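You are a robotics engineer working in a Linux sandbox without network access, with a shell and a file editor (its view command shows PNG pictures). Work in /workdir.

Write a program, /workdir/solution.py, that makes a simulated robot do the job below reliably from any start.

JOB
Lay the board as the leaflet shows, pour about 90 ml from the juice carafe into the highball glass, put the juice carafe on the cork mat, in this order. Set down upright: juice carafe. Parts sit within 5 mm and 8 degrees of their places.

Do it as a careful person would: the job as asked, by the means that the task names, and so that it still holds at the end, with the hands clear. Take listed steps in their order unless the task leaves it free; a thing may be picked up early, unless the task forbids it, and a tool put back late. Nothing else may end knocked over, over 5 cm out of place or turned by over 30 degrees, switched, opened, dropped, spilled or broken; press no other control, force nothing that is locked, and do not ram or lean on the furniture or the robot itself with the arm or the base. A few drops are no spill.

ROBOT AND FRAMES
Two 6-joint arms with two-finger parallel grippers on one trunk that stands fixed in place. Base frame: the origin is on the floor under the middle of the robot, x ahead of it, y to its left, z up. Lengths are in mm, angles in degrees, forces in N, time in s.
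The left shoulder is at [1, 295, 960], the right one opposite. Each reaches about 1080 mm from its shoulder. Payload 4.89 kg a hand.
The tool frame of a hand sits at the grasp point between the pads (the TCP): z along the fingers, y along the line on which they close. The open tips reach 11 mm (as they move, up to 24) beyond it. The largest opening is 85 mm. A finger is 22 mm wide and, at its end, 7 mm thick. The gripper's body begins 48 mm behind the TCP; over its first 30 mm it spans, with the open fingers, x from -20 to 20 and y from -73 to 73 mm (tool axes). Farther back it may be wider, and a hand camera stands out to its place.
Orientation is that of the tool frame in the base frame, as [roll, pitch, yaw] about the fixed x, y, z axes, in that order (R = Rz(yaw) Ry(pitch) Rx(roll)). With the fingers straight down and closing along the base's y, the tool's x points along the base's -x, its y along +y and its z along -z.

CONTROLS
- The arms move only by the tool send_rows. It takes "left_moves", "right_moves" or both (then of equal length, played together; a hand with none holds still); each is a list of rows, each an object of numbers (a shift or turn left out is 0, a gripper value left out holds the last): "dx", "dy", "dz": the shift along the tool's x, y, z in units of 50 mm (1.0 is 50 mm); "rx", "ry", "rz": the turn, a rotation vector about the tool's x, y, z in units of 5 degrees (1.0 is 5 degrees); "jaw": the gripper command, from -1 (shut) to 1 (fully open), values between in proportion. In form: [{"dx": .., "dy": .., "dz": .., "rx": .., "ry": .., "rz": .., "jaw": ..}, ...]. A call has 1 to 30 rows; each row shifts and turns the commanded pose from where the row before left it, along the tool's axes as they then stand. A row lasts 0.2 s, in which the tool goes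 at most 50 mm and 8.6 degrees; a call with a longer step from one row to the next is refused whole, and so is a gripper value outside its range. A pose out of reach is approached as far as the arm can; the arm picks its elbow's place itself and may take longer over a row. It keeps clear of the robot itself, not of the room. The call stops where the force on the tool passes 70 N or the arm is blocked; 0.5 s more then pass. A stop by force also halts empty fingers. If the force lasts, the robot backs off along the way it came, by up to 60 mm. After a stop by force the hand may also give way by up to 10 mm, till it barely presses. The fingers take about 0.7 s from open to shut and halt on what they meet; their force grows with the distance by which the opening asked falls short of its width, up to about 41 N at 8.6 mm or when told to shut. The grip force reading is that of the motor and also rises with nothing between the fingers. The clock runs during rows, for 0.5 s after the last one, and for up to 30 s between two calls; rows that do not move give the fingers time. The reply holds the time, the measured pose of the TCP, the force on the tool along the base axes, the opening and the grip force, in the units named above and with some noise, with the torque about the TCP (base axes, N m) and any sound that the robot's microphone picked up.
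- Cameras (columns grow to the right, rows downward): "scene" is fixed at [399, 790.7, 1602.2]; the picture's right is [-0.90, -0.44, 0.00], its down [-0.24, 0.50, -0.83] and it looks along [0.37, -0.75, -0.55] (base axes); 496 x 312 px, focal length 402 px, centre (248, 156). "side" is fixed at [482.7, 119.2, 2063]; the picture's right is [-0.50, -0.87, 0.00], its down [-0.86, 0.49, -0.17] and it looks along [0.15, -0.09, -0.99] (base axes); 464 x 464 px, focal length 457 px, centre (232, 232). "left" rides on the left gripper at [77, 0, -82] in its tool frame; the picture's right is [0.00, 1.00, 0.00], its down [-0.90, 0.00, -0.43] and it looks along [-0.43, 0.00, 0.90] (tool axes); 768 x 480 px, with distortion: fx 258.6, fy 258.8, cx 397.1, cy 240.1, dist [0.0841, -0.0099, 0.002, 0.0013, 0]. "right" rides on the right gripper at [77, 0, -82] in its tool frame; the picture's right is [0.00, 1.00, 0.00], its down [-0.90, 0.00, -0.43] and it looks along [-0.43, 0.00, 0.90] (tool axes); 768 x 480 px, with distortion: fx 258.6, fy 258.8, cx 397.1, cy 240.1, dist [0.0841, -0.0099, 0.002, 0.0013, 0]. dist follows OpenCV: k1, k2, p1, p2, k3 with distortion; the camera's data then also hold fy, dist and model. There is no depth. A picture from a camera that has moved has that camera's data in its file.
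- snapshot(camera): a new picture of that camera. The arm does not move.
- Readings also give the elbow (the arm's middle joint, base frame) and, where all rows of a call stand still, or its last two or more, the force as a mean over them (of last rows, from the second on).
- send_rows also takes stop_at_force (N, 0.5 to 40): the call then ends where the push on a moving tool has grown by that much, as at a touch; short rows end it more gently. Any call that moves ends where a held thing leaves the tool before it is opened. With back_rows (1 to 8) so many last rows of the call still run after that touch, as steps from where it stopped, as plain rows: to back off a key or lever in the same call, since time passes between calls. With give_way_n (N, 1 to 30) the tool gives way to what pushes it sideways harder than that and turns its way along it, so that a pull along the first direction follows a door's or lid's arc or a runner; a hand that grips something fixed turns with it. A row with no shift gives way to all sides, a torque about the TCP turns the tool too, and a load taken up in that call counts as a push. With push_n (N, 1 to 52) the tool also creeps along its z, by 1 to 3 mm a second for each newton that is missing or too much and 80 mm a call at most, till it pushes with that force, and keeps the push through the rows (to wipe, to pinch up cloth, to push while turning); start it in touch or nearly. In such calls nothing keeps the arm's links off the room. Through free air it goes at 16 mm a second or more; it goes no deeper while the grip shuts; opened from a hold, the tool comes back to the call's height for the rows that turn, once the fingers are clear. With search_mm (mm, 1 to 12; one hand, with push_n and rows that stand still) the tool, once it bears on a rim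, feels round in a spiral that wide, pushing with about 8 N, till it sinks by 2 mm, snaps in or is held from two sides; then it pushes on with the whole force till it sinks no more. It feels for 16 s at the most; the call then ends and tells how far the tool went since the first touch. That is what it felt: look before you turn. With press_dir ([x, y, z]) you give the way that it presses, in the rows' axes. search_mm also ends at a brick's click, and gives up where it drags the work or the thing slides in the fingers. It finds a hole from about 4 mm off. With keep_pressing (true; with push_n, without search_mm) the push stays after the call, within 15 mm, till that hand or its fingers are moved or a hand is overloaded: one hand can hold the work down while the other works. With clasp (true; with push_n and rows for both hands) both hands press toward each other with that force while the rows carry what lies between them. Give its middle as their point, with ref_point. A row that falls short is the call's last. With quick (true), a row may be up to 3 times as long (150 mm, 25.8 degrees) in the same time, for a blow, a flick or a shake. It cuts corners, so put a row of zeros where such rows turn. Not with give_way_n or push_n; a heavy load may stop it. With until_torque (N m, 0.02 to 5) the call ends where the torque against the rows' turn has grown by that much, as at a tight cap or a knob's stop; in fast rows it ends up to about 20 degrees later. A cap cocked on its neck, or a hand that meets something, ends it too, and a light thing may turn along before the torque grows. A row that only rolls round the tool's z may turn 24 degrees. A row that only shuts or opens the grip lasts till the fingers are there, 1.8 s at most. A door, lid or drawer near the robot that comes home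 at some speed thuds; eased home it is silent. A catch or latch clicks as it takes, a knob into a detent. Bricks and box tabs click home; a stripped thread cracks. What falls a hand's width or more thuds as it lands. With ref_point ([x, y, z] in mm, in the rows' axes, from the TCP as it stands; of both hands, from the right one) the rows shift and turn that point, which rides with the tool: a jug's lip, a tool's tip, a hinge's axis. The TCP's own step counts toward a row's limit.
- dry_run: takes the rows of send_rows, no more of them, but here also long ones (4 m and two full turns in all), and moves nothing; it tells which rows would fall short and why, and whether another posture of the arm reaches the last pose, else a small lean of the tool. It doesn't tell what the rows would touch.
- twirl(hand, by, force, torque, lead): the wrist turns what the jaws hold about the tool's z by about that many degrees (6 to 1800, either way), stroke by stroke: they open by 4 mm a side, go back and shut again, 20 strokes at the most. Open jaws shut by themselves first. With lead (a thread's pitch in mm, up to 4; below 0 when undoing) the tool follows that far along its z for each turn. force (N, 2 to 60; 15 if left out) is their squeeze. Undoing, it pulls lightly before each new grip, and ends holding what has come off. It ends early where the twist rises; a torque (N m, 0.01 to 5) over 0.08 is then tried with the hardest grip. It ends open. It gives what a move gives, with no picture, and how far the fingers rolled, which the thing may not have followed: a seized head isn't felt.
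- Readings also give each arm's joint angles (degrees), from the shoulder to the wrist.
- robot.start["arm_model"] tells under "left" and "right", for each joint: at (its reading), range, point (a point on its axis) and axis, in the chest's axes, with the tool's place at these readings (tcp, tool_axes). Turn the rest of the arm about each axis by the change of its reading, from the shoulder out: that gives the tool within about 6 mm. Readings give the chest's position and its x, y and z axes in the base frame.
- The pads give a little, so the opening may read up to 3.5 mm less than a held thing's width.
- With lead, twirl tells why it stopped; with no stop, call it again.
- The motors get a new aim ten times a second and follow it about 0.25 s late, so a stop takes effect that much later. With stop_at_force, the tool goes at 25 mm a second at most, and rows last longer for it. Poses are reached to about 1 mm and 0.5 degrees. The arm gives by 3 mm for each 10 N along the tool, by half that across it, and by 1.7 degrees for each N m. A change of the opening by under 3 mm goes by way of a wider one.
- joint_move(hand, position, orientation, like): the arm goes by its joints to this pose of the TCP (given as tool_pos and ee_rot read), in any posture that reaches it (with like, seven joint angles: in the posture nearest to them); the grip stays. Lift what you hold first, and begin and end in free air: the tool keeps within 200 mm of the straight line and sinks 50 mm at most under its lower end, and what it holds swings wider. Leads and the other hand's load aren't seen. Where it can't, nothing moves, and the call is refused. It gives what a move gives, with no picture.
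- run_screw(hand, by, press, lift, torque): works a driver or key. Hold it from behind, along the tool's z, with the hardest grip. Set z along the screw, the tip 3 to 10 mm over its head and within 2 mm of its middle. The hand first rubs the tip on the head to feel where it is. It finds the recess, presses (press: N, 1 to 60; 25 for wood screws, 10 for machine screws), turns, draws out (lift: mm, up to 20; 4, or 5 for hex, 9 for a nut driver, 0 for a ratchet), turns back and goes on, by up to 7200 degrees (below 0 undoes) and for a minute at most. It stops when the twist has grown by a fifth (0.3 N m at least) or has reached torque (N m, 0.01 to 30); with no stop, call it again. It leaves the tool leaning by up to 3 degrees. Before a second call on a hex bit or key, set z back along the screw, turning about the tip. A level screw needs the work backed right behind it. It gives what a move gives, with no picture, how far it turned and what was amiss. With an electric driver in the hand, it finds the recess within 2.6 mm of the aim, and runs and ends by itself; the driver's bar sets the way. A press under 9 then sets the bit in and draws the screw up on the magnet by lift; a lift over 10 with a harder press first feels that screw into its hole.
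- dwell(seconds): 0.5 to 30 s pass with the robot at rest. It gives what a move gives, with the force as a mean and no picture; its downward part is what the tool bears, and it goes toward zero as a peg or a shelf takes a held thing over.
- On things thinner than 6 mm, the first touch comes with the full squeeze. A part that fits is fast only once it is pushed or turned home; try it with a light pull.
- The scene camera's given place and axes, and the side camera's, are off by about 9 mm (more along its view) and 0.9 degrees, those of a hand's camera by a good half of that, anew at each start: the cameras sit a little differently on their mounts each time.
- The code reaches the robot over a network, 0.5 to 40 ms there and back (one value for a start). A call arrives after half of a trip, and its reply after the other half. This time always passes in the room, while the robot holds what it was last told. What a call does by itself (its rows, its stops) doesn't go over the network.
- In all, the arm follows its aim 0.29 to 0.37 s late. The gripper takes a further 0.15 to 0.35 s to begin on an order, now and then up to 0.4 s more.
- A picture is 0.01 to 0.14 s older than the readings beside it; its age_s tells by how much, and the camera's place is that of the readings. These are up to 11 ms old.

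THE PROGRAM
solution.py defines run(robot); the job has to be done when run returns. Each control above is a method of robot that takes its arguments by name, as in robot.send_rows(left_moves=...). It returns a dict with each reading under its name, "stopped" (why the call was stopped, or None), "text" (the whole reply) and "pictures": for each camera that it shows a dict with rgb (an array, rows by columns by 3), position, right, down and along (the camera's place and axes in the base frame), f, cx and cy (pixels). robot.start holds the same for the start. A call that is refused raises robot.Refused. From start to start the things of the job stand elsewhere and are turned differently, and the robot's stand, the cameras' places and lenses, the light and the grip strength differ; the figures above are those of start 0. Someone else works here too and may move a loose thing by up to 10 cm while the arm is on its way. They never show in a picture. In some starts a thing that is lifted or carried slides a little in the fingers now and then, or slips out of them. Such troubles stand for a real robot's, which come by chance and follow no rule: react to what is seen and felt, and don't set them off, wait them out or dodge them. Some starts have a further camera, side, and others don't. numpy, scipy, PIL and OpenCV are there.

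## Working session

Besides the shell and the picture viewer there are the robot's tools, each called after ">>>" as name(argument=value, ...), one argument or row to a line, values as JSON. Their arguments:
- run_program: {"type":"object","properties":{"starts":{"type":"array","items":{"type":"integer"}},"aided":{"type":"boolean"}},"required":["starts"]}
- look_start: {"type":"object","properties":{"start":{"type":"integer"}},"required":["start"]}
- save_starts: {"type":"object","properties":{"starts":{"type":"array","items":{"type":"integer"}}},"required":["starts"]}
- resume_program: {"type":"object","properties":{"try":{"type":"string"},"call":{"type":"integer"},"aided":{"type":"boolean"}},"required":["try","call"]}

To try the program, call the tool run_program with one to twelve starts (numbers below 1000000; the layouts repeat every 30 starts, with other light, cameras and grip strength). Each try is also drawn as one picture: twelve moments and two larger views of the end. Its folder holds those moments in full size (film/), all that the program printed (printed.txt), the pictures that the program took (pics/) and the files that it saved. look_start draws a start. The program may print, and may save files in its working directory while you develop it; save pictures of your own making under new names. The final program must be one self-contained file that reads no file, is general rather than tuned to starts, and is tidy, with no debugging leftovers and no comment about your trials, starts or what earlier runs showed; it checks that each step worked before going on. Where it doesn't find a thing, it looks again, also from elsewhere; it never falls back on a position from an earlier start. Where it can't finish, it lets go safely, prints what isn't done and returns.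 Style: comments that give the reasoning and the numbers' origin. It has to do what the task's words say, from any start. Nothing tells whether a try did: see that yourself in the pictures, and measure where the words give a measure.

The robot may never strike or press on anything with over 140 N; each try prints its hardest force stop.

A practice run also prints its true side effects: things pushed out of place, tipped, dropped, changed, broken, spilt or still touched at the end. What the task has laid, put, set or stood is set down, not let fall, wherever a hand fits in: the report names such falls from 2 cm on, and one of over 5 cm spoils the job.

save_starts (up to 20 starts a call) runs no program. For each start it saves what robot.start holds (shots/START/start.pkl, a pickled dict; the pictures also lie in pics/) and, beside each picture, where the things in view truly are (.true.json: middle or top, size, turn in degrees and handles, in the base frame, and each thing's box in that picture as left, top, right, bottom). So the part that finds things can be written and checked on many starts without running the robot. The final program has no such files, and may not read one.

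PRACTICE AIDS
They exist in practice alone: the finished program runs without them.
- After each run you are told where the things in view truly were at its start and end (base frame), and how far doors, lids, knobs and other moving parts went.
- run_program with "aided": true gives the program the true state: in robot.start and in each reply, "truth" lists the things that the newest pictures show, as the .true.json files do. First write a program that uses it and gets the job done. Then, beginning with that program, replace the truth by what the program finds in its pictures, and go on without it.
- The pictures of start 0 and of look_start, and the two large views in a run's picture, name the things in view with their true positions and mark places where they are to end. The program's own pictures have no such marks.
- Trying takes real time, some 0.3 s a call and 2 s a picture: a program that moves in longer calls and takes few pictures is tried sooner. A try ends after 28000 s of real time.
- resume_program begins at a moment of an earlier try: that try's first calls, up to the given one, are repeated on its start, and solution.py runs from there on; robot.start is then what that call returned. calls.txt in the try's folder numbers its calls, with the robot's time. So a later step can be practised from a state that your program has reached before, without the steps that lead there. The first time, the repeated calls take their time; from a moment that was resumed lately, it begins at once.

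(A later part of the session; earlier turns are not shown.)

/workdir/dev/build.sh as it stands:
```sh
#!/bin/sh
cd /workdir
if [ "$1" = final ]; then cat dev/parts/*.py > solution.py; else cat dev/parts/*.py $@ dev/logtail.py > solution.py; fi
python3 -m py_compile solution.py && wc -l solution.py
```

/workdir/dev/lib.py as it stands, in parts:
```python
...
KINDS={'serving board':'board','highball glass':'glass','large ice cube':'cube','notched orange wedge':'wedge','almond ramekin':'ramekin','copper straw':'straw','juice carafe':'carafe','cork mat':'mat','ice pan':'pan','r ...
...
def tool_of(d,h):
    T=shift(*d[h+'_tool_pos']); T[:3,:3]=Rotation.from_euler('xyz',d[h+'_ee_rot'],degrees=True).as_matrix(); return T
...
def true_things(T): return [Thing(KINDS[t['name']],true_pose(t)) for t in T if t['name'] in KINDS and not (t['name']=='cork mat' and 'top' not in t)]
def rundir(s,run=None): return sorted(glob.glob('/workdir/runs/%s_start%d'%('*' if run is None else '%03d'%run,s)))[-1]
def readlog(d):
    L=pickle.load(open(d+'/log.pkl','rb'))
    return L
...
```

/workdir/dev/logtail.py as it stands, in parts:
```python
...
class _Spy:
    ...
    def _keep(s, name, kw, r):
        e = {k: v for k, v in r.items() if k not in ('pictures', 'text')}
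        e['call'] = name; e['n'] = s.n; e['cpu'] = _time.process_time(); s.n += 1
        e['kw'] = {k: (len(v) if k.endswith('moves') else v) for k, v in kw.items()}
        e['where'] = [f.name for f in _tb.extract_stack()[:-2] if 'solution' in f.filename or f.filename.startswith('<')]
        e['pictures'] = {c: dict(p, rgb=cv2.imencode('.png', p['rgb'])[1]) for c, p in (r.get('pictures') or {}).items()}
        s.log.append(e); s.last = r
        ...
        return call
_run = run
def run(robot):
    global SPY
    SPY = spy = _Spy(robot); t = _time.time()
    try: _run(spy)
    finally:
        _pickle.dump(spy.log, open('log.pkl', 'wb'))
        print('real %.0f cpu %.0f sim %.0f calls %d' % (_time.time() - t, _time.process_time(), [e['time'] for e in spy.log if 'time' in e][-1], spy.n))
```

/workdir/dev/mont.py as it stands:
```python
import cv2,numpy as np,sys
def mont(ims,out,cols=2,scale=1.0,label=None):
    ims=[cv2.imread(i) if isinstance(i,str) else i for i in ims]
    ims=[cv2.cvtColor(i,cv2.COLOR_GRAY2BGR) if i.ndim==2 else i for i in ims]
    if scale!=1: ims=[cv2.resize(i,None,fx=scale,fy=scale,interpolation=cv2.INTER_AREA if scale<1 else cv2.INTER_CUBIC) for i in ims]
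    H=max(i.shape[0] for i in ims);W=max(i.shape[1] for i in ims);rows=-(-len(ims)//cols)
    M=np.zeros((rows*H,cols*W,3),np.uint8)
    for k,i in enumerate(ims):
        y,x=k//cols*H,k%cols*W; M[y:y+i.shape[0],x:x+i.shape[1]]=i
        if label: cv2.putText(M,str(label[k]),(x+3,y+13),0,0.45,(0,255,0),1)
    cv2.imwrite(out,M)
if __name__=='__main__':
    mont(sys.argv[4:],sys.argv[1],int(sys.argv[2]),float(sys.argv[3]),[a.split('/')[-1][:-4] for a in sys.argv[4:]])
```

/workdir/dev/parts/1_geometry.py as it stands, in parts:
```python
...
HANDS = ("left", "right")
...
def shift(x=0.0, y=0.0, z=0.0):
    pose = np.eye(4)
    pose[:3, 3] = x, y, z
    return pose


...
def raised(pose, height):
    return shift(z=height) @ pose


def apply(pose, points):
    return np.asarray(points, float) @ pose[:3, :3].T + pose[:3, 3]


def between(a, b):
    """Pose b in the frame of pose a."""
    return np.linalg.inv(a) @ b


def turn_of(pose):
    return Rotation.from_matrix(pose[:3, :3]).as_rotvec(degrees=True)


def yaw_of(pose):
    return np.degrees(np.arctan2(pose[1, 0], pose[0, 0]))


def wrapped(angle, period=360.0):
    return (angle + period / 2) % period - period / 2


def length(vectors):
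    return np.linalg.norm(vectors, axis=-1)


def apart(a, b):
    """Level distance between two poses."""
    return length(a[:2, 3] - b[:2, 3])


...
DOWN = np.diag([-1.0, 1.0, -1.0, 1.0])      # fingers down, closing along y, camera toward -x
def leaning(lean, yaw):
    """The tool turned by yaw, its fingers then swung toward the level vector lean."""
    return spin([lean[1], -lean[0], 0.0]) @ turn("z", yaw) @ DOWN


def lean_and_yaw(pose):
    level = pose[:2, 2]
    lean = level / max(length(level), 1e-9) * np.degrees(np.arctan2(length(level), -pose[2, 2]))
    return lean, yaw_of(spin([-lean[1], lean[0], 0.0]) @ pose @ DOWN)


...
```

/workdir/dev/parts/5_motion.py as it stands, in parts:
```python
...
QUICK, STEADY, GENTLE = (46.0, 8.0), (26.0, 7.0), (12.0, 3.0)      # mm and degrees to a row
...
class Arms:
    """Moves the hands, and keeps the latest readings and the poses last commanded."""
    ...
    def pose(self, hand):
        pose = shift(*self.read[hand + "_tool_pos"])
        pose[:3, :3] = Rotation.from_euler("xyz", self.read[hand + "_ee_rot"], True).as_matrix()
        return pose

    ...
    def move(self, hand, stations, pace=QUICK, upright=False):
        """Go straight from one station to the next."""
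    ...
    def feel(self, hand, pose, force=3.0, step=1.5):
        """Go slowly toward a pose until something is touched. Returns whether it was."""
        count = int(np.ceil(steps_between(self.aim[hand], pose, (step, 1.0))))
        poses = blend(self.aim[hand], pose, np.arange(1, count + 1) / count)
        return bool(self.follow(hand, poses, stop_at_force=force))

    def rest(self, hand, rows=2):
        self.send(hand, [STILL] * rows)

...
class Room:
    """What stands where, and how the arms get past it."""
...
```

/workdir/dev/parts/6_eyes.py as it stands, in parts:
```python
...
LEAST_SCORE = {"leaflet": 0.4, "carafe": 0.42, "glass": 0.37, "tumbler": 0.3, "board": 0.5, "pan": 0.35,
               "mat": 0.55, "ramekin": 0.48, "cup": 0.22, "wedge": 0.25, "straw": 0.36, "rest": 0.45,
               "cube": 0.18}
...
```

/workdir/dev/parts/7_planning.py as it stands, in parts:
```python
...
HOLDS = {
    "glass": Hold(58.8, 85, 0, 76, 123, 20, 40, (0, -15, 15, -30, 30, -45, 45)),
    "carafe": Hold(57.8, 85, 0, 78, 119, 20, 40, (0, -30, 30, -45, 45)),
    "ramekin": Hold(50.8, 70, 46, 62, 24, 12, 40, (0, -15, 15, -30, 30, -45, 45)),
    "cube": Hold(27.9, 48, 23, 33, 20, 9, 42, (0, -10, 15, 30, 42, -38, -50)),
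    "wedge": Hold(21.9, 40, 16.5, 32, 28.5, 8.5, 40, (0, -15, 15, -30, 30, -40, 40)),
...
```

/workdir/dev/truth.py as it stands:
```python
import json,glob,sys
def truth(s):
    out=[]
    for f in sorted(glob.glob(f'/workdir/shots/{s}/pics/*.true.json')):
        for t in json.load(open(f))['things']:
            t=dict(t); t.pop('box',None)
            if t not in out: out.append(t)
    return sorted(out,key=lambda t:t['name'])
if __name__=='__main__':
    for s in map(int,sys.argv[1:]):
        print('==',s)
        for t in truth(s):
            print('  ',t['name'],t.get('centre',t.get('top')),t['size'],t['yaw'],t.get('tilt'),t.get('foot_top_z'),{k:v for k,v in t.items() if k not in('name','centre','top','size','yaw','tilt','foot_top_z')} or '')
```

View /workdir/v/a.png

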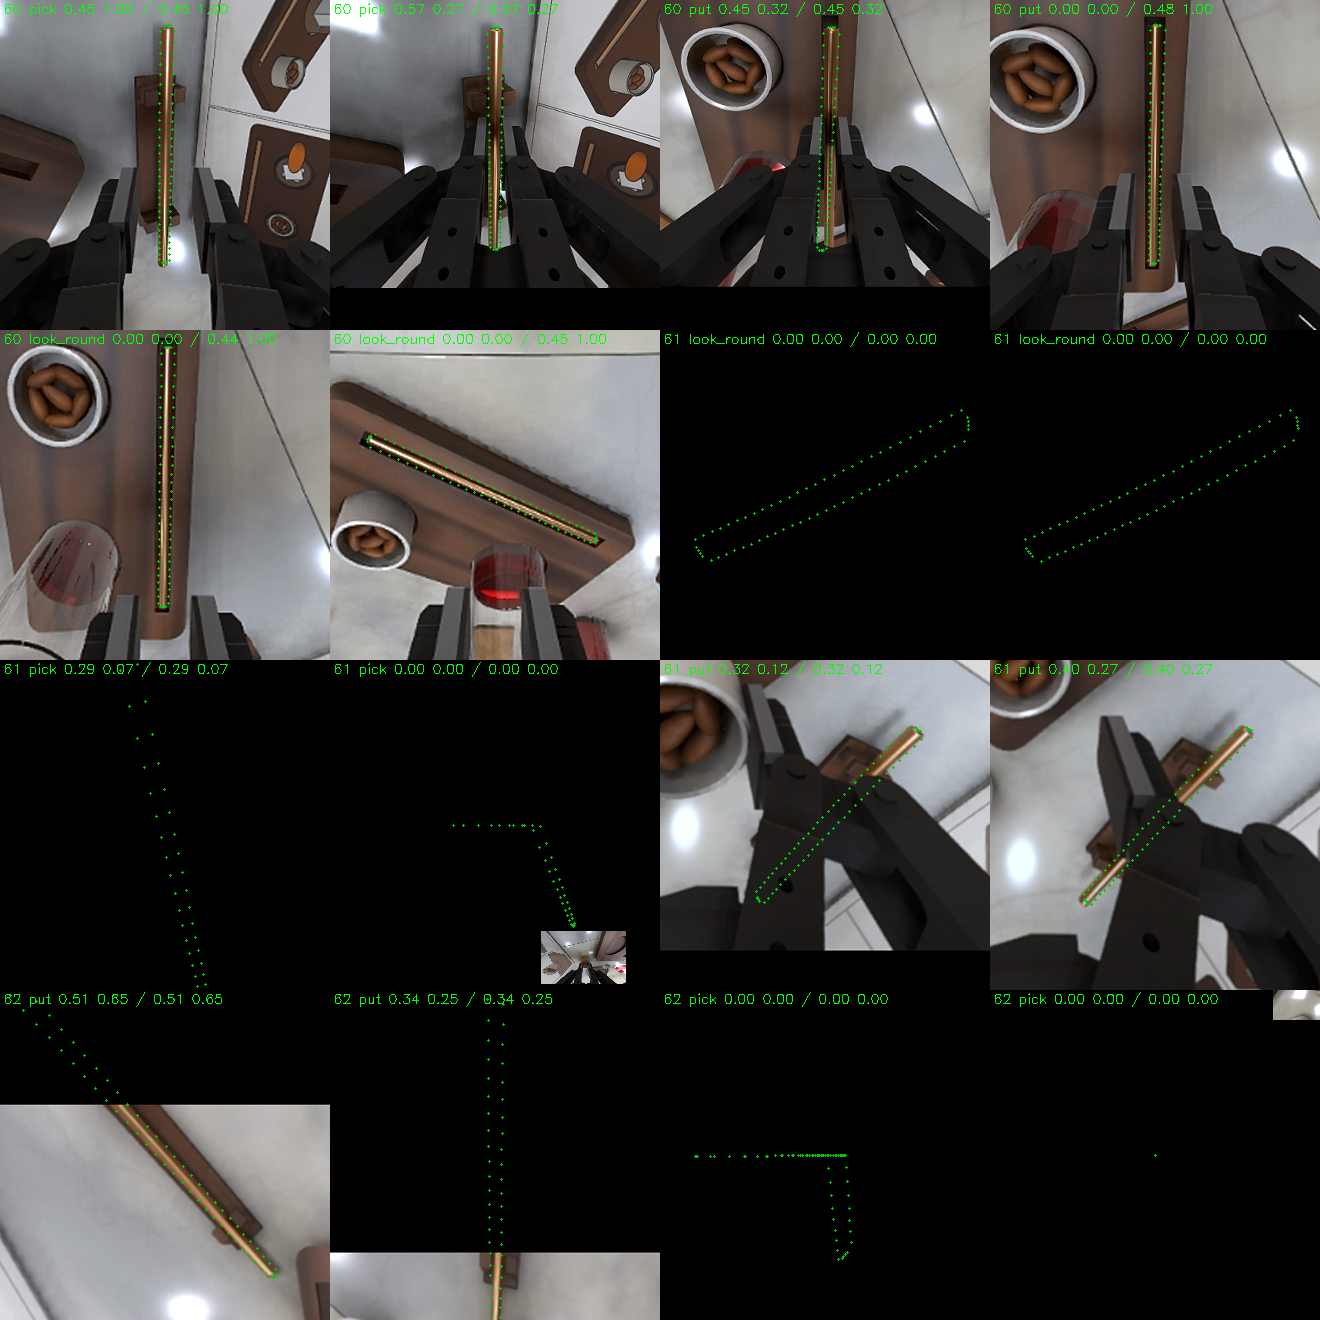

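```bash
cd /workdir; cat > dev/trace.py <<'E'
exec(open('/workdir/dev/lib.py').read())
s=int(sys.argv[1]); a,b=int(sys.argv[2]),int(sys.argv[3]); kinds=sys.argv[4].split(',') if len(sys.argv)>4 else []
L=readlog(rundir(s,int(os.environ['RUN']) if 'RUN' in os.environ else None)); h='left'
for e in L:
    if e['call']=='print':
        if a<=e['n']<=b: print('   >>',e['text'])
        continue
    for H in HANDS:
        if H+'_moves' in e['kw'] or e['kw'].get('camera')==H: h=H
    if not a<=e['n']<=b: continue
    o='%d %s '%(e['n'],'/'.join(w for w in e['where'] if w not in('<module>','run','work','send','follow','step','_run_code','_run_module_code','run_path','_run_module_as_main','call'))[-34:])
    if e['call']=='snapshot':
        o+='SNAP'
        for t in true_things(e.get('truth',[])):
            if t.kind in kinds and (t.kind!='cube' or apart(t.pose,P)<120): o+=' %s%s y%.0f'%(t.kind,t.pose[:3,3].round(1),yaw_of(t.pose))
    elif h+'_tool_pos' in e:
        P=tool_of(e,h); ly=lean_and_yaw(P)
        o+='%s%s t%.0f %s l%.0f y%.0f w%.1f g%.0f F%s'%(h[0].upper(),e['kw'].get(h+'_moves',''),e['time'],P[:3,3].round(1),length(ly[0]),ly[1],e[h+'_width'],e[h+'_gripper_force'],np.round(e[h+'_ft_force'],1))
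        if e.get('stopped'): o+=' STOP '+e['stopped'][:70]
        if e.get('heard'): o+=' HEARD %s'%e['heard']
    print(' '.join(o.split()))
E
python3 - <<'E'
exec(open('/workdir/dev/lib.py').read())
for s in (60,61,62,63):
    L=readlog(rundir(s,13))
    print(s,sum('truth' in e and bool(e['truth']) for e in L if e['call']=='send_rows'),L[-1]['n'],L[-1]['left_joint angles'],L[-1]['right_joint angles'])
    for e in L:
        if e.get('heard') or (e.get('stopped') and 'feel' not in e['where']): print('  ',e['n'],e['where'][-6:-2],e.get('heard'),e.get('stopped'))
    if s==60: print([k for k in L[5]])
E
python3 dev/trace.py 60 42 92 glass; python3 dev/trace.py 60 503 510
```

```text
60 369 506 [-40.0, -23.8, 0.0, 88.3, 64.6, 90.3, -40.1] [13.2, 41.4, 0.0, 23.0, 64.5, 90.6, -27.2]
['stopped', 'time', 'left_tool_pos', 'left_ee_rot', 'left_ft_force', 'left_wrist_torque', 'left_width', 'left_gripper_force', 'left_joint angles', 'left_elbow', 'right_tool_pos', 'right_ee_rot', 'right_ft_force', 'right_wrist_torque', 'right_width', 'right_gripper_force', 'right_joint angles', 'right_elbow', "left joints allow a turn about the tool's z of", 'chest position', 'chest axes', 'truth', 'call', 'n', 'cpu', 'kw', 'where', 'pictures']
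61 839 1177 [-0.1, 39.8, 0.0, 29.3, 69.7, 90.0, -159.4] [-41.5, -24.0, 0.0, 88.8, 64.9, 90.0, -41.4]
62 636 879 [-41.0, -24.3, 0.0, 88.4, 64.5, 90.2, -40.5] [-40.5, -24.1, 0.0, 87.7, 63.5, 90.4, -40.5]
63 771 1053 [-8.7, 32.8, 0.0, 33.2, 61.5, 81.6, -118.9] [-39.8, -24.3, 0.0, 88.4, 64.4, 90.6, -40.2]
   89 ['work', 'step', 'put', 'let_go'] thud None
   115 ['work', 'step', 'put', 'let_go'] thud None
   412 ['step', 'put', 'go', 'move'] None stopped in row 10 (right hand): the held thing left the tool; the commanded pose is now the measured one
42 pick/snap SNAP glass[522. -51. 945.] y94
43 /confirm/search/look_round/go/move R8 t101 [ 512.6 -56.8 1300. ] l0 y30 w85.3 g0 F[-0.1 -0.4 0.2]
44 onfirm/search/look_round/snap/rest R2 t102 [ 512.7 -56.8 1299.9] l0 y30 w85.3 g0 F[0. 0.4 0.9]
45 ick/confirm/search/look_round/snap SNAP glass[522. -51. 945.] y94
46 /confirm/search/look_round/go/move R9 t104 [ 653.6 -184.1 1244.3] l0 y30 w85.3 g0 F[ 0.1 -0.9 -0.8]
47 onfirm/search/look_round/snap/rest R2 t106 [ 653.5 -184. 1244.4] l0 y30 w85.3 g0 F[-0.9 0.5 -0.4]
48 ick/confirm/search/look_round/snap SNAP glass[522. -51. 945.] y94
49 /confirm/search/look_round/go/move R22 t111 [ 531.5 -49.8 1299.9] l0 y-180 w85.3 g0 F[-0.5 0. -0.1]
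50 onfirm/search/look_round/snap/rest R2 t112 [ 531.5 -49.8 1299.9] l0 y180 w85.3 g0 F[0. 0.1 0.9]
51 ick/confirm/search/look_round/snap SNAP glass[522. -51. 945.] y94
52 pick/jaws R1 t114 [ 531.5 -49.8 1299.9] l0 y180 w85.3 g0 F[-0.3 0. 0.3]
53 pick/go/move R20 t119 [ 521.5 -51.5 1136.6] l0 y45 w85.3 g0 F[-0.4 1.1 -0.1]
54 pick/snap/rest R2 t120 [ 521.5 -51.4 1136.6] l0 y45 w85.3 g0 F[ 0.1 -0.1 0.2]
56 /confirm/search/look_round/go/move R8 t122 [ 512.6 -57.5 1299.5] l0 y30 w85.3 g0 F[ 0. -0.9 1. ]
57 onfirm/search/look_round/snap/rest R2 t123 [ 512.6 -57.6 1299.3] l0 y30 w85.3 g0 F[-0.3 -0.4 -0.2]
59 /confirm/search/look_round/go/move R9 t126 [ 653.8 -184.2 1244.4] l0 y30 w85.3 g0 F[ 0.8 -0.5 0. ]
60 onfirm/search/look_round/snap/rest R2 t127 [ 653.7 -184.1 1244.5] l0 y30 w85.3 g0 F[ 0. -0.1 0.5]
62 /confirm/search/look_round/go/move R22 t132 [ 531.9 -50.2 1299.8] l0 y-180 w85.3 g0 F[ 0. -0.6 -0.3]
63 onfirm/search/look_round/snap/rest R2 t133 [ 532. -50.5 1299.9] l0 y-180 w85.3 g0 F[ 0.2 -0.5 0.2]
65 pick/jaws R1 t136 [ 532. -50.5 1299.8] l0 y-180 w85.3 g0 F[-0.7 -0.3 0.7]
66 pick/go/move R20 t140 [ 521.8 -52. 1136.4] l0 y45 w85.3 g0 F[-0.6 -0.2 -0.8]
67 pick/snap/rest R2 t141 [ 521.7 -52. 1136.6] l0 y45 w85.3 g0 F[0.1 0.7 0.7]
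69 pick/settle/move R4 t143 [ 521.7 -52. 1118.6] l0 y45 w85.3 g0 F[-0.1 -0.9 0.1]
70 pick/settle/rest R1 t144 [ 521.7 -52. 1118.6] l0 y45 w85.3 g0 F[-0.8 0.5 0. ]
71 pick/settle R1 t145 [ 522.1 -50.7 1119.3] l0 y45 w85.3 g0 F[ 0.5 -1. -0.7]
72 pick/settle/rest R1 t145 [ 522.3 -50.7 1119.3] l0 y45 w85.3 g0 F[-0.7 -0.4 -1.5]
73 pick/settle R1 t146 [ 521.8 -52. 1119.9] l0 y45 w85.3 g0 F[2. 1.1 0.2]
74 pick/feel R18 t150 [ 521.9 -51.7 1067. ] l0 y45 w85.3 g0 F[ 0.1 0.6 -0.3]
75 pick/take/jaws R1 t152 [ 521.8 -51.5 1067. ] l0 y45 w59.0 g43 F[-0.3 -0.1 0. ]
76 pick/take/rest R1 t153 [ 521.8 -51.5 1067. ] l0 y45 w59.0 g43 F[ 0. 1.7 -0.1]
77 pick/snap/rest R2 t154 [ 521.8 -51.5 1067. ] l0 y45 w59.0 g43 F[-0.8 0.8 -0.4]
78 pick/snap SNAP glass[522. -51. 945.] y94
79 pick/move R8 t157 [ 521.6 -51.7 1107.3] l0 y45 w59.0 g42 F[-0.3 -0.3 -2.6]
80 put/go/move R14 t160 [ 756.8 -65.5 1122.7] l0 y14 w59.0 g43 F[ 0.9 -0.5 -3.3]
81 put/snap/rest R2 t161 [ 756.8 -65.5 1122.8] l0 y14 w59.0 g43 F[-0.2 -0.6 -2.4]
82 put/snap SNAP glass[ 757. -65. 1001.] y63
83 put/lower/settle/move R5 t163 [ 756.6 -66.7 1095.7] l0 y14 w59.0 g43 F[-0.3 -0.4 -3.3]
84 put/lower/settle/rest R1 t164 [ 756.6 -66.7 1095.6] l0 y14 w59.0 g43 F[-0.3 0.5 -2.4]
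85 put/lower/settle R1 t164 [ 757.1 -67.5 1093.5] l0 y14 w59.0 g43 F[-0.2 -0.6 -3.4]
86 put/lower/settle/rest R1 t165 [ 757. -67.5 1093.6] l0 y14 w59.0 g42 F[-0.5 -0.9 -3.4]
87 put/lower/settle R1 t166 [ 757.2 -67.7 1094.7] l0 y14 w59.0 g42 F[ 0.6 -0.4 -3.2]
88 put/lower/feel R12 t169 [ 756.7 -67. 1082.2] l0 y14 w59.0 g43 F[-0.8 -0.6 -2.7] STOP stopped in row 12 (right hand): the force on the tool changed by as mu
89 put/let_go/jaws R1 t170 [ 756.7 -67. 1082.2] l0 y14 w76.4 g0 F[-0.5 1. -0.1]
90 put/let_go/move R8 t172 [ 756.1 -67.1 1152.5] l0 y14 w76.4 g0 F[0.2 0.1 0.5]
91 put/snap/rest R2 t174 [ 756.1 -67.1 1152.5] l0 y14 w76.4 g0 F[-0.1 -0.4 0.2]
92 put/snap SNAP glass[756. -67. 960.] y63
503 recover/survey/sweep/go/move R17 t989 [ 747.9 -423.4 1228.6] l10 y111 w76.4 g0 F[-0.1 -0.7 0.9]
504 recover/survey/sweep/snap/rest R2 t990 [ 748. -423.4 1228.6] l10 y111 w76.4 g0 F[0.6 0.1 0.7]
506 recover/survey/sweep/go/move R13 t994 [ 745.4 -123.3 1206. ] l1 y41 w76.4 g0 F[-0.1 0. 0. ]
```

```bash
cd /workdir; cat > dev/inhand.py <<'E'
exec(open('/workdir/dev/lib.py').read())
def centre(t): return np.array(t.get('centre',t.get('top')),float)
for d in sorted(glob.glob('/workdir/runs/%03d_*'%int(sys.argv[1]))):
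    L=[e for e in readlog(d) if e['call']!='print']; prev={}; pos={}
    for e in L:
        if 'left_width' not in e or not e.get('truth'): continue
        held=[]
        for h in HANDS:
            P=tool_of(e,h)
            c=[t for t in e['truth'] if t['name'] in KINDS and KINDS[t['name']] in HOLDS and length(centre(t)-P[:3,3])<(70 if KINDS[t['name']] in('glass','carafe') else 45)]
            c=sorted(c,key=lambda t:abs(e[h+'_width']-HOLDS[KINDS[t['name']]].width) if not (KINDS[t['name']]=='wedge' and e[h+'_width']>50) else 2)
            if e[h+'_gripper_force']<8 or not c: prev.pop(h,None); continue
            t=c[0]; held.append(t); q=apply(np.linalg.inv(P),centre(t)); q=np.r_[q,t['tilt'],wrapped(t['yaw']-lean_and_yaw(P)[1])]
            if h in prev and prev[h][0]==t['name'] and (length((q-prev[h][1])[:3])>2.2 or (abs(q[3]-prev[h][1][3])>2 and 'tip' not in e['where'] and 'hand_over' not in e['where'])): print(d[-9:],e['n'],e['where'][-5:-2],KINDS[t['name']],'slid',(q-prev[h][1]).round(1),'w',e[h+'_width'],e.get('stopped') and 'STOP')
            prev[h]=(t['name'],q)
        for t in e['truth']:
            k=KINDS.get(t['name'])
            if k in('cube','mat',None): continue
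            if k in pos and t not in held and length(centre(t)-pos[k][0])>3: print(d[-9:],e['n'],e['where'][-5:-2],k,'moved',(centre(t)-pos[k][0]),'yaw',wrapped(t['yaw']-pos[k][2]),'since',pos[k][1])
            pos[k]=(centre(t),e['n'],t['yaw'])
E
python3 dev/inhand.py 13; python3 dev/trace.py 63 405 420 cube; python3 - <<'E'
exec(open('/workdir/dev/lib.py').read())
L=readlog(rundir(63,13))
for e in L:
    if e['n'] in (411,412,413): print([t for t in e['truth'] if 'cube' in t['name']][:3])
E
```

```text
3_start60 174 ['put', 'go', 'move'] straw slid [-0.6 -0.7 -0.6 24.  -0.3] w 7.5 None
3_start60 183 ['step', 'put', 'let_go'] straw moved [ 0.  0. -5.] yaw 0.0 since 182
3_start61 100 ['look_round', 'go', 'move'] glass slid [ 0.1 -0.4  6.4  1.  -1.1] w 57.7 None
3_start61 116 ['look_round', 'go', 'move'] glass slid [ 0.6  0.3  2.8  0.  -0. ] w 57.7 None
3_start61 120 ['put', 'go', 'move'] glass slid [0.3 0.1 5.3 0.  0. ] w 57.7 None
3_start61 136 ['look_round', 'go', 'move'] glass slid [0.1 0.3 3.1 0.  0. ] w 57.7 None
3_start61 142 ['look_round', 'go', 'move'] glass slid [-0.8  0.4  3.   0.  -0.2] w 57.7 None
3_start61 186 ['look_round', 'go', 'move'] cube slid [  0.2  -0.1   0.1  25.  359.9] w 27.7 None
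3_start61 190 ['put', 'go', 'move'] cube slid [  0.7   0.3   0.2 -25.    0. ] w 27.7 None
3_start61 196 ['look_round', 'go', 'move'] cube slid [ 0.6 -0.1  3.4  1.   0. ] w 27.7 None
3_start61 199 ['look_round', 'go', 'move'] cube slid [  0.    0.5  -0.3  23.  359.7] w 27.7 None
3_start61 203 ['put', 'go', 'move'] cube slid [ -0.3   0.2   0.2 -24.    0.1] w 27.7 None
3_start61 212 ['look_round', 'go', 'move'] cube slid [-0.7  0.4  0.1 23.  -0.3] w 27.7 None
3_start61 216 ['put', 'go', 'move'] cube slid [  0.6  -0.1  -0.2 -23.   -0. ] w 27.7 None
3_start61 225 ['look_round', 'go', 'move'] cube slid [ 0.3 -0.   0.3 23.   0.1] w 27.7 None
3_start61 229 ['put', 'go', 'move'] cube slid [ -0.1  -0.2  -0.2 -24.    0. ] w 27.7 None
3_start61 238 ['look_round', 'go', 'move'] cube slid [   0.7   -0.4   -0.5   23.  -359.7] w 27.7 None
3_start61 242 ['put', 'go', 'move'] cube slid [ -0.3   0.8  -0.7 -23.   -0. ] w 27.7 None
3_start61 251 ['look_round', 'go', 'move'] cube slid [ 0.1 -0.5  0.4 23.   0.2] w 27.7 None
3_start61 255 ['put', 'go', 'move'] cube slid [  0.6   0.5  -0.2 -23.    0. ] w 27.7 None
3_start61 261 ['look_round', 'go', 'move'] cube slid [ 0.2 -0.2  2.5  0.  -0.1] w 27.7 None
3_start61 264 ['look_round', 'go', 'move'] cube slid [ 0.2 -0.1 -0.6 23.  -0. ] w 27.7 None
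3_start61 268 ['put', 'go', 'move'] cube slid [  0.8   0.5   0.7 -23.    0.1] w 27.7 None
3_start61 277 ['look_round', 'go', 'move'] cube slid [-0.4 -0.6 -0.5 23.   0.1] w 27.7 None
3_start61 281 ['put', 'go', 'move'] cube slid [  0.6   1.    2.5 -23.    0. ] w 27.7 None
3_start61 290 ['look_round', 'go', 'move'] cube slid [   0.2    0.6   -0.7   21.  -359.6] w 27.7 None
3_start61 294 ['put', 'go', 'move'] cube slid [  0.4  -0.3   0.9 -21.  359.7] w 27.7 None
3_start61 303 ['look_round', 'go', 'move'] cube slid [-0.5  0.1 -0.7 21.   0.2] w 27.7 None
3_start61 307 ['put', 'go', 'move'] cube slid [  0.4   0.2  -0.2 -22.   -0. ] w 27.7 None
3_start61 316 ['look_round', 'go', 'move'] cube slid [-0.4  0.7  0.7 21.  -0.5] w 27.7 None
3_start61 320 ['put', 'go', 'move'] cube slid [  0.5  -0.    0.1 -21.  359.7] w 27.7 None
3_start61 329 ['look_round', 'go', 'move'] cube slid [  -0.6    0.8    0.2   22.  -359.3] w 27.7 None
3_start61 333 ['put', 'go', 'move'] cube slid [  0.2  -0.2   0.4 -21.  359.1] w 27.7 None
3_start61 342 ['look_round', 'go', 'move'] cube slid [ -0.1   0.5   0.3  21.  359.4] w 27.7 None
3_start61 346 ['put', 'go', 'move'] cube slid [ -0.4  -0.3   0.5 -22.   -0.1] w 27.7 None
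3_start61 355 ['look_round', 'go', 'move'] cube slid [-0.5 -0.2 -0.3 21.   0.3] w 27.7 None
3_start61 359 ['set_aside', 'go', 'move'] cube slid [  0.4   0.1  -0.1 -21.   -0.2] w 27.7 None
3_start61 361 ['step', 'set_aside', 'feel'] cube slid [  0.3   0.3 -18.3   0.   -0. ] w 27.7 None
3_start61 382 ['look_round', 'go', 'move'] wedge slid [ 0.4  0.6  0.  13.   0.5] w 21.6 None
3_start61 392 ['put', 'go', 'move'] wedge slid [  0.1   0.5  -0.1 -13.    0.2] w 21.6 None
3_start61 395 ['look_round', 'go', 'move'] wedge slid [ 0.7  0.2  0.2 13.  -0.5] w 21.6 None
3_start61 405 ['put', 'go', 'move'] wedge slid [  0.4  -0.1   0.3 -13.    0.4] w 21.6 None
3_start61 408 ['look_round', 'go', 'move'] wedge slid [-0.4  0.  -0.4 13.  -0.6] w 21.6 None
3_start61 418 ['put', 'go', 'move'] wedge slid [  -0.9   -2.4   -2.     0.  -359.5] w 20.8 None
3_start61 421 ['look_round', 'go', 'move'] wedge slid [ -0.4  -0.5   0.    6.  359.5] w 20.8 None
3_start61 431 ['put', 'go', 'move'] wedge slid [  -0.7   -0.8   -1.    -3.  -359.7] w 20.3 None
3_start61 434 ['look_round', 'go', 'move'] wedge slid [ -0.2   0.3  -0.4   5.  359.6] w 20.3 None
3_start61 444 ['put', 'go', 'move'] wedge slid [  -0.2   -0.1   -0.1   -5.  -359.2] w 20.3 None
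3_start61 447 ['look_round', 'go', 'move'] wedge slid [ -0.    0.3  -3.4   5.  359.5] w 20.3 None
3_start61 457 ['put', 'go', 'move'] wedge slid [-0.1  0.1  0.  -4.   0.1] w 20.3 None
3_start61 460 ['look_round', 'go', 'move'] wedge slid [  0.3  -0.5  -0.8   4.  359.9] w 20.3 None
3_start61 470 ['set_aside', 'go', 'move'] wedge slid [  0.6  -0.3   0.5  -4.  359.8] w 20.3 None
3_start61 473 ['step', 'set_aside', 'let_go'] wedge moved [-3.  1. -4.] yaw 1.0 since 472
3_start61 474 ['set_aside', 'let_go', 'move'] wedge moved [-4.  0. -7.] yaw 0.0 since 473
3_start61 519 ['put', 'go', 'move'] straw slid [   0.2    0.6   -0.2   12.  -359.8] w 8.1 None
3_start61 528 ['step', 'put', 'let_go'] straw moved [ 0.  1. -5.] yaw 0.0 since 527
3_start62 144 ['look_round', 'go', 'move'] cube slid [ 0.  -0.8 -0.3 10.   0.2] w 28.0 None
3_start62 154 ['put', 'go', 'move'] cube slid [-0.4 -0.5  0.5 -8.  -0.1] w 28.0 None
3_start62 157 ['look_round', 'go', 'move'] cube slid [ 0.1 -0.2 -0.7  9.  -0. ] w 28.0 None
3_start62 167 ['put', 'go', 'move'] cube slid [ -0.3  -0.7   0.3 -10.    0.3] w 28.0 None
3_start62 170 ['look_round', 'go', 'move'] cube slid [-0.3  0.7 -0.5 10.  -0.3] w 28.0 None
3_start62 180 ['put', 'go', 'move'] cube slid [ 0.1 -0.4  0.  -9.   0. ] w 28.0 None
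3_start62 183 ['look_round', 'go', 'move'] cube slid [ 0.9 -0.  -0.4  9.  -0.1] w 28.0 None
3_start62 193 ['put', 'go', 'move'] cube slid [ 0.4 -0.6  0.3 -8.  -0.2] w 28.0 None
3_start62 196 ['look_round', 'go', 'move'] cube slid [-0.4  0.5  0.2  9.   0.1] w 28.0 None
3_start62 206 ['put', 'go', 'move'] cube slid [-0.3  0.   0.3 -9.   0.5] w 28.0 None
3_start62 209 ['look_round', 'go', 'move'] cube slid [-0.7 -0.8 -0.4  9.  -0.1] w 28.0 None
3_start62 219 ['put', 'go', 'move'] cube slid [ 0.2  0.4  0.1 -9.   0. ] w 28.0 None
3_start62 222 ['look_round', 'go', 'move'] cube slid [-0.8  0.5 -0.7  9.   0.2] w 28.0 None
3_start62 232 ['put', 'go', 'move'] cube slid [ 0.2  0.5 -0.  -9.  -0.1] w 28.0 None
3_start62 235 ['look_round', 'go', 'move'] cube slid [ 0.4 -0.4  0.1  9.   0.3] w 28.0 None
3_start62 245 ['put', 'go', 'move'] cube slid [ 0.1 -0.4  0.9 -9.   0. ] w 28.0 None
3_start62 248 ['look_round', 'go', 'move'] cube slid [ 0.  -0.  -0.9  9.  -0.1] w 28.0 None
3_start62 258 ['put', 'go', 'move'] cube slid [  0.3  -0.3  -0.5 -10.    0.2] w 28.0 None
3_start62 261 ['look_round', 'go', 'move'] cube slid [-0.7 -0.5  0.3 10.   0.1] w 28.0 None
3_start62 271 ['put', 'go', 'move'] cube slid [ 0.3 -0.2  0.3 -8.  -0.2] w 28.0 None
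3_start62 274 ['look_round', 'go', 'move'] cube slid [-0.3  0.3 -0.   9.   0.4] w 28.0 None
3_start62 284 ['put', 'go', 'move'] cube slid [ 0.2  0.1  0.8 -8.   0. ] w 28.0 None
3_start62 287 ['look_round', 'go', 'move'] cube slid [0.  0.4 0.4 9.  0.3] w 28.0 None
3_start62 297 ['put', 'go', 'move'] cube slid [-1.  -0.1 -0.4 -8.   0.2] w 28.0 None
3_start62 300 ['look_round', 'go', 'move'] cube slid [ 0.8  0.4 -0.6  9.   0.1] w 28.0 None
3_start62 310 ['put', 'go', 'move'] cube slid [-0.4 -0.1  0.3 -8.  -0. ] w 28.0 None
3_start62 313 ['look_round', 'go', 'move'] cube slid [-0.3  0.2 -0.4  9.   0.1] w 28.0 None
3_start62 323 ['put', 'go', 'move'] cube slid [ 0.2  0.2 -0.6 -8.   0.3] w 28.0 None
3_start62 326 ['look_round', 'go', 'move'] cube slid [-0.7 -0.8  0.6  9.  -0.3] w 28.0 None
3_start62 336 ['set_aside', 'go', 'move'] cube slid [-0.3  0.4  1.  -8.   0. ] w 28.0 None
3_start62 338 ['step', 'set_aside', 'feel'] cube slid [ 0.2 -0.6 -3.6 -1.  -0. ] w 28.0 None
3_start62 356 ['step', 'pick', 'move'] wedge moved [ 1.  0. 54.] yaw 0.0 since 354
3_start62 357 ['hand_over', 'go', 'move'] wedge moved [-355. -149.  165.] yaw -163.0 since 356
3_start62 376 ['put', 'go', 'move'] wedge slid [  0.1   0.2  -0.4 -27.    0.6] w 22.2 None
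3_start62 385 ['look_round', 'go', 'move'] wedge slid [ 0.2  0.3  0.8 25.  -0.9] w 22.2 None
3_start62 389 ['put', 'go', 'move'] wedge slid [ -0.2  -0.2   0.1 -25.    0.4] w 22.2 None
3_start62 398 ['look_round', 'go', 'move'] wedge slid [ 0.3 -0.2 -0.3 25.   0. ] w 22.2 None
3_start62 402 ['put', 'go', 'move'] wedge slid [ -0.   -0.   -0.4 -25.    0.1] w 22.2 None
3_start62 411 ['look_round', 'go', 'move'] wedge slid [ 0.7  0.1  0.2 25.   0.1] w 22.2 None
3_start62 415 ['put', 'go', 'move'] wedge slid [  0.4  -0.5  -0.5 -25.   -0.6] w 22.2 None
3_start62 424 ['look_round', 'go', 'move'] wedge slid [-0.8  0.5  0.5 25.   0.2] w 22.2 None
3_start62 428 ['put', 'go', 'move'] wedge slid [ -0.1  -0.2  -0.2 -25.    0.3] w 22.2 None
3_start62 437 ['look_round', 'go', 'move'] wedge slid [ 0.4 -0.3  0.5 25.   0.1] w 22.2 None
3_start62 441 ['put', 'go', 'move'] wedge slid [ -0.7  -0.2  -0.5 -25.   -0.5] w 22.2 None
3_start62 450 ['look_round', 'go', 'move'] wedge slid [-0.3  0.   0.1 25.  -0.2] w 22.2 None
3_start62 454 ['set_aside', 'go', 'move'] wedge slid [ -0.6   0.4  -0.9 -25.    0.3] w 22.2 None
3_start62 511 ['step', 'put', 'let_go'] straw moved [-1.  0. -6.] yaw 0.0 since 510
3_start63 136 ['look_round', 'go', 'move'] cube slid [ 0.4 -0.4 -0.3 10.  -0. ] w 28.1 None
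3_start63 139 ['look_round', 'go', 'move'] cube slid [ 1.3 -0.2  3.6  1.   0. ] w 28.1 None
3_start63 146 ['put', 'go', 'move'] cube slid [ -1.1   0.3  -0.6 -10.   -0.1] w 28.1 None
3_start63 149 ['look_round', 'go', 'move'] cube slid [ 1.  -0.1  2.7 12.  -0.2] w 28.1 None
3_start63 159 ['put', 'go', 'move'] cube slid [ 0.4  0.3  1.3 -9.  -0. ] w 28.1 None
3_start63 162 ['look_round', 'go', 'move'] cube slid [ 0.3 -0.8  0.3 10.  -0.1] w 28.1 None
3_start63 172 ['put', 'go', 'move'] cube slid [ -0.5   0.4  -0.2 -10.    0.3] w 28.1 None
3_start63 175 ['look_round', 'go', 'move'] cube slid [-0.5  0.4  0.3 10.  -0.3] w 28.1 None
3_start63 185 ['put', 'go', 'move'] cube slid [  0.5  -0.   -0.7 -10.    0.1] w 28.1 None
3_start63 188 ['look_round', 'go', 'move'] cube slid [-0.1 -0.4  2.3 10.  -0. ] w 28.1 None
3_start63 198 ['put', 'go', 'move'] cube slid [ -0.2   0.1   0.6 -10.    0.1] w 28.1 None
3_start63 201 ['look_round', 'go', 'move'] cube slid [-0.4 -0.6 -0.7 10.  -0.3] w 28.1 None
3_start63 211 ['put', 'go', 'move'] cube slid [  1.8  -0.4   2.8 -14.    0.1] w 28.1 None
3_start63 214 ['look_round', 'go', 'move'] cube slid [-0.  -0.2  0.4  9.  -0.1] w 28.1 None
3_start63 224 ['put', 'go', 'move'] cube slid [-0.2  0.2 -0.1 -9.  -0.1] w 28.1 None
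3_start63 227 ['look_round', 'go', 'move'] cube slid [-0.1 -0.7 -0.7  9.   0.2] w 28.1 None
3_start63 237 ['put', 'go', 'move'] cube slid [ 1.1 -0.   0.2 -7.   0.2] w 28.1 None
3_start63 240 ['look_round', 'go', 'move'] cube slid [ 0.   0.1  0.6  4.  -0.4] w 28.1 None
3_start63 253 ['look_round', 'go', 'move'] cube slid [-0.7 -0.1 -0.4 -4.  -0.1] w 28.1 None
3_start63 263 ['put', 'go', 'move'] cube slid [-0.8 -0.6 -0.3  4.   0. ] w 28.1 None
3_start63 266 ['look_round', 'go', 'move'] cube slid [ 1.9  0.2  0.1 -6.  -0. ] w 28.1 None
3_start63 276 ['set_aside', 'go', 'move'] cube slid [-0.1  0.2  0.3 10.   0. ] w 28.1 None
3_start63 277 ['step', 'set_aside', 'move'] cube slid [-0.3  0.2 -0.4 -3.   1.1] w 28.1 None
3_start63 278 ['step', 'set_aside', 'feel'] cube slid [-1.7  0.  -0.2 -8.  -1. ] w 28.1 STOP
3_start63 296 ['put', 'go', 'move'] wedge slid [ 0.1 -1.5 -0.5  3.  -0.3] w 21.9 None
3_start63 299 ['look_round', 'go', 'move'] wedge slid [-0.3  0.1  0.8 12.   0.7] w 21.9 None
3_start63 310 ['put', 'go', 'move'] wedge slid [ 0.3  0.5 -0.7  5.  -1.9] w 21.9 None
3_start63 311 ['put', 'go', 'move'] wedge slid [  0.4  -0.7   0.3 -17.    2. ] w 21.9 None
3_start63 314 ['look_round', 'go', 'move'] wedge slid [-0.5  0.1 -0.4 12.   0.2] w 21.9 None
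3_start63 325 ['put', 'go', 'move'] wedge slid [ 0.8  0.3 -0.6  5.  -1.3] w 21.9 None
3_start63 326 ['put', 'go', 'move'] wedge slid [  0.6  -0.9  -0.1 -14.    1.7] w 21.9 None
3_start63 329 ['look_round', 'go', 'move'] wedge slid [-0.3 -0.2  0.  10.  -0.3] w 21.9 None
3_start63 340 ['put', 'go', 'move'] wedge slid [-1.  -0.3  0.6  5.  -1.5] w 21.9 None
3_start63 341 ['put', 'go', 'move'] wedge slid [  0.3  -0.5  -1.4 -12.    2.1] w 21.9 None
3_start63 344 ['look_round', 'go', 'move'] wedge slid [-0.7 -0.1 -0.5  8.   0.4] w 21.9 None
3_start63 351 ['look_round', 'go', 'move'] wedge slid [ 0.2 -0.7 -0.4  3.   0.7] w 21.3 None
3_start63 355 ['put', 'go', 'move'] wedge slid [-0.1 -0.  -1.1  4.  -2.1] w 20.8 None
3_start63 356 ['put', 'go', 'move'] wedge slid [ 0.1 -0.7 -0.1 -6.   1.8] w 20.8 None
3_start63 359 ['look_round', 'go', 'move'] wedge slid [-0.   0.1  0.6  5.  -0.7] w 20.8 None
3_start63 371 ['put', 'go', 'move'] wedge slid [ 0.8 -0.3 -1.8 -6.   0.9] w 20.5 None
3_start63 374 ['look_round', 'go', 'move'] wedge slid [-0.5  0.2 -0.4  4.   0.3] w 20.5 None
3_start63 377 ['look_round', 'go', 'move'] wedge slid [ 0.9 -0.2 -4.2 -1.   0. ] w 20.5 None
3_start63 386 ['put', 'go', 'move'] wedge slid [ 0.7  0.1 -0.3 -4.   0.9] w 20.5 None
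3_start63 389 ['look_round', 'go', 'move'] wedge slid [-1.  -0.5  0.9  3.  -0.5] w 20.5 None
3_start63 391 ['set_aside', 'go', 'move'] wedge slid [-0.4  0.1 -3.6 -3.   0.4] w 20.5 None
3_start63 394 ['step', 'set_aside', 'let_go'] wedge moved [  8.  -3. -17.] yaw 0.0 since 393
3_start63 412 ['put', 'go', 'move'] ramekin moved [-64.  35. -40.] yaw -2.0 since 411
3_start63 469 ['put', 'go', 'move'] straw slid [-0.9  0.4 -0.  12.  -1.2] w 7.9 None
3_start63 478 ['step', 'put', 'let_go'] straw moved [-1.  1. -6.] yaw 0.0 since 477
405 pick/settle R1 t729 [ 877.1 -222.7 1014.9] l15 y150 w69.8 g0 F[ 0. -0.9 -0.5]
406 pick/feel R12 t732 [ 884.6 -226. 979. ] l15 y150 w69.8 g0 F[-0.9 -0.3 0.2]
407 pick/take/jaws R1 t734 [ 884.6 -226. 979.2] l15 y150 w51.0 g15 F[-0.1 0. -0.8]
408 pick/take/rest R1 t734 [ 884.6 -226. 979.2] l15 y150 w51.0 g15 F[ 0.2 -1. -0.9]
409 pick/snap/rest R2 t735 [ 884.6 -226. 979.2] l15 y150 w51.0 g15 F[-0.2 0. -0.4]
410 pick/snap SNAP cube[ 841. -140. 945.] y150
411 pick/move R8 t738 [ 884.7 -226.1 1019.2] l15 y150 w51.0 g15 F[ 0.5 -0.4 -1.3]
412 put/go/move R17 t740 [ 771.1 -121.4 1027. ] l15 y157 w46.1 g0 F[ 0.1 0.1 -0.9] STOP stopped in row 10 (right hand): the held thing left the tool; the comm
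413 recover/rest R4 t742 [ 770.7 -121.2 1027.5] l15 y157 w46.1 g0 F[-0.5 -0.2 -1. ]
414 recover/jaws R1 t743 [ 770.7 -121.2 1027.5] l15 y157 w69.8 g0 F[0.2 0.5 0.2]
415 recover/move R7 t745 [ 758.5 -115.5 1076. ] l15 y157 w69.8 g0 F[0.3 0.5 0.5]
416 recover/search/look_round/go/move R8 t747 [ 702.3 -81.4 1199.8] l0 y150 w69.8 g0 F[ 0.3 -0.4 0.3]
417 ecover/search/look_round/snap/rest R2 t748 [ 702.5 -81.5 1199.5] l0 y150 w69.8 g0 F[-0.6 -0.1 -0.2]
418 recover/search/look_round/snap SNAP cube[ 762. -13. 1000.] y31 cube[761. -11. 972.] y30
419 recover/search/look_round/go/move R8 t751 [ 594.9 -170.6 1134.9] l0 y120 w69.8 g0 F[ 0. -0.6 -0.1]
420 ecover/search/look_round/snap/rest R2 t752 [ 595.1 -170.5 1134.8] l0 y120 w69.8 g0 F[-0.1 0.1 0. ]
[{'name': 'large ice cube', 'centre': [967.0, 211.0, 959.0], 'size': [28.0, 28.0, 28.0], 'yaw': 144.0, 'tilt': 0, 'foot_top_z': [945.0, 973.0]}, {'name': 'large ice cube', 'centre': [763.0, -13.0, 1014.0], 'size': [28.0, 28.0, 28.0], 'yaw': 31.0, 'tilt': 0, 'foot_top_z': [1000.0, 1028.0]}, {'name': 'large ice cube', 'centre': [841.0, -140.0, 959.0], 'size': [28.0, 28.0, 28.0], 'yaw': 150.0, 'tilt': 0, 'foot_top_z': [945.0, 973.0]}]
[{'name': 'large ice cube', 'centre': [967.0, 211.0, 959.0], 'size': [28.0, 28.0, 28.0], 'yaw': 144.0, 'tilt': 0, 'foot_top_z': [945.0, 973.0]}, {'name': 'large ice cube', 'centre': [762.0, -13.0, 1014.0], 'size': [28.0, 28.0, 28.0], 'yaw': 31.0, 'tilt': 0, 'foot_top_z': [1000.0, 1028.0]}, {'name': 'large ice cube', 'centre': [845.0, -131.0, 959.0], 'size': [28.0, 28.0, 28.0], 'yaw': 168.0, 'tilt': 0, 'foot_top_z': [945.0, 973.0]}]
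[{'name': 'large ice cube', 'centre': [967.0, 211.0, 959.0], 'size': [28.0, 28.0, 28.0], 'yaw': 144.0, 'tilt': 0, 'foot_top_z': [945.0, 973.0]}, {'name': 'large ice cube', 'centre': [762.0, -13.0, 1014.0], 'size': [28.0, 28.0, 28.0], 'yaw': 31.0, 'tilt': 0, 'foot_top_z': [1000.0, 1028.0]}, {'name': 'large ice cube', 'centre': [845.0, -131.0, 959.0], 'size': [28.0, 28.0, 28.0], 'yaw': 168.0, 'tilt': 0, 'foot_top_z': [945.0, 973.0]}]
```

```bash
cd /workdir; python3 - <<'E'
p='dev/logtail.py'; s=open(p).read()
s=s.replace("""        e['where'] =""","""        e['rows'] = {k: v for k, v in kw.items() if k.endswith('moves')}
        if JOBS and name == 'snapshot':
            e['belief'] = [(t.kind, t.pose, t.in_hand) for t in JOBS[0].things]
            e['held'] = {h: t and (t.kind, t.in_hand) for h, t in JOBS[0].held.items()}
        e['where'] =""")
s=s.replace("for c, p in (r.get('pictures') or {}).items()}","for c, p in (r.get('pictures') or {}).items() if name in ('start', 'snapshot')}")
s=s.replace("_run = run","""JOBS = []
_init = Room.__init__
def _init2(s, *a): _init(s, *a); JOBS.append(s)
Room.__init__ = _init2
_print = print
def print(*a):
    SPY.log.append(dict(call='print', n=SPY.n - 1, text=' '.join(map(str, a)), kw={}, where=[]))
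    if sum(e['call'] == 'print' for e in SPY.log) > 12: raise KeyboardInterrupt
    _print('[%d]' % (SPY.n - 1), *a)
_run = run""")
s=s.replace("    finally:","    except KeyboardInterrupt: pass\n    finally:").replace("        print('real","        _print('real")
open(p,'w').write(s)
E
cat > dev/t_track.py <<'E'
def run(robot):
    arms=Arms(robot); rng=np.random.default_rng(0); h='left'; E={}
    def note(k):
        d=arms.pose(h)[:3,3]-arms.aim[h][:3,3]; w=arms.aim[h][:3,:3]@turn_of(between(arms.aim[h],arms.pose(h))); E.setdefault(k,[]).append(np.r_[d,w])
    arms.move('right',[shift(350,-500,1280)@DOWN])
    for i in range(12):
        P=shift(rng.uniform(480,760),rng.uniform(0,400),1200)@leaning((rng.uniform(0,25),0),rng.uniform(-90,90))
        arms.move(h,[P]); note('quick')
        arms.rest(h,2); note('rest')
        arms.move(h,[raised(P,-20)],GENTLE); note('gentle')
        arms.feel(h,raised(P,-45),5,3); note('feel3')
        arms.feel(h,raised(P,-55),5,1.5); note('feel1.5')
        arms.move(h,[shift(1,0,0)@raised(P,-55)],GENTLE); note('nudge')
        arms.move(h,[P],GENTLE)
    for k,v in E.items(): print(k,np.mean(v,0).round(2),np.std(v,0).round(2))
    print(np.array(E['feel3']).round(1).tolist())
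E
dev/build.sh dev/t_track.py; cat dev/truth.py; python3 - <<'E'
exec(open('/workdir/dev/lib.py').read())
for s in range(30):
    T=true_things(truth(s)); k=[t.kind for t in T]
    m=[x for x in LEAST_SCORE if k.count(x)!=(4 if x=='cube' else 1)]
    if m: print(s,m,end='; ')
E
```

```text
1771 solution.py
import json,glob,sys
def truth(s):
    out=[]
    for f in sorted(glob.glob(f'/workdir/shots/{s}/pics/*.true.json')):
        for t in json.load(open(f))['things']:
            t=dict(t); t.pop('box',None)
            if t not in out: out.append(t)
    return sorted(out,key=lambda t:t['name'])
if __name__=='__main__':
    for s in map(int,sys.argv[1:]):
        print('==',s)
        for t in truth(s):
            print('  ',t['name'],t.get('centre',t.get('top')),t['size'],t['yaw'],t.get('tilt'),t.get('foot_top_z'),{k:v for k,v in t.items() if k not in('name','centre','top','size','yaw','tilt','foot_top_z')} or '')
0 ['leaflet', 'pan', 'cup', 'rest']; 1 ['leaflet', 'pan', 'cup', 'rest']; 2 ['leaflet', 'pan', 'cup', 'rest']; 3 ['leaflet', 'pan', 'cup', 'rest']; 4 ['leaflet', 'pan', 'cup', 'rest']; 5 ['leaflet', 'pan', 'cup', 'rest']; 6 ['leaflet', 'pan', 'cup', 'rest']; 7 ['leaflet', 'pan', 'cup', 'rest']; 8 ['leaflet', 'pan', 'cup', 'rest']; 9 ['leaflet', 'pan', 'cup', 'rest']; 10 ['leaflet', 'pan', 'cup', 'rest']; 11 ['leaflet', 'pan', 'cup', 'rest']; 12 ['leaflet', 'tumbler', 'pan', 'cup', 'rest']; 13 ['leaflet', 'pan', 'cup', 'rest']; 14 ['leaflet', 'pan', 'cup', 'rest']; 15 ['leaflet', 'pan', 'cup', 'rest']; 16 ['leaflet', 'pan', 'cup', 'rest']; 17 ['leaflet', 'pan', 'cup', 'rest']; 18 ['leaflet', 'pan', 'cup', 'rest']; 19 ['leaflet', 'pan', 'cup', 'rest']; 20 ['leaflet', 'pan', 'cup', 'rest']; 21 ['leaflet', 'pan', 'cup', 'rest']; 22 ['leaflet', 'pan', 'cup', 'rest'];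 23 ['leaflet', 'pan', 'cup', 'rest']; 24 ['leaflet', 'pan', 'cup', 'rest']; 25 ['leaflet', 'pan', 'cup', 'rest']; 26 ['leaflet', 'pan', 'cup', 'rest']; 27 ['leaflet', 'pan', 'cup', 'rest']; 28 ['leaflet', 'pan', 'cup', 'rest']; 29 ['leaflet', 'pan', 'cup', 'rest']; 
```

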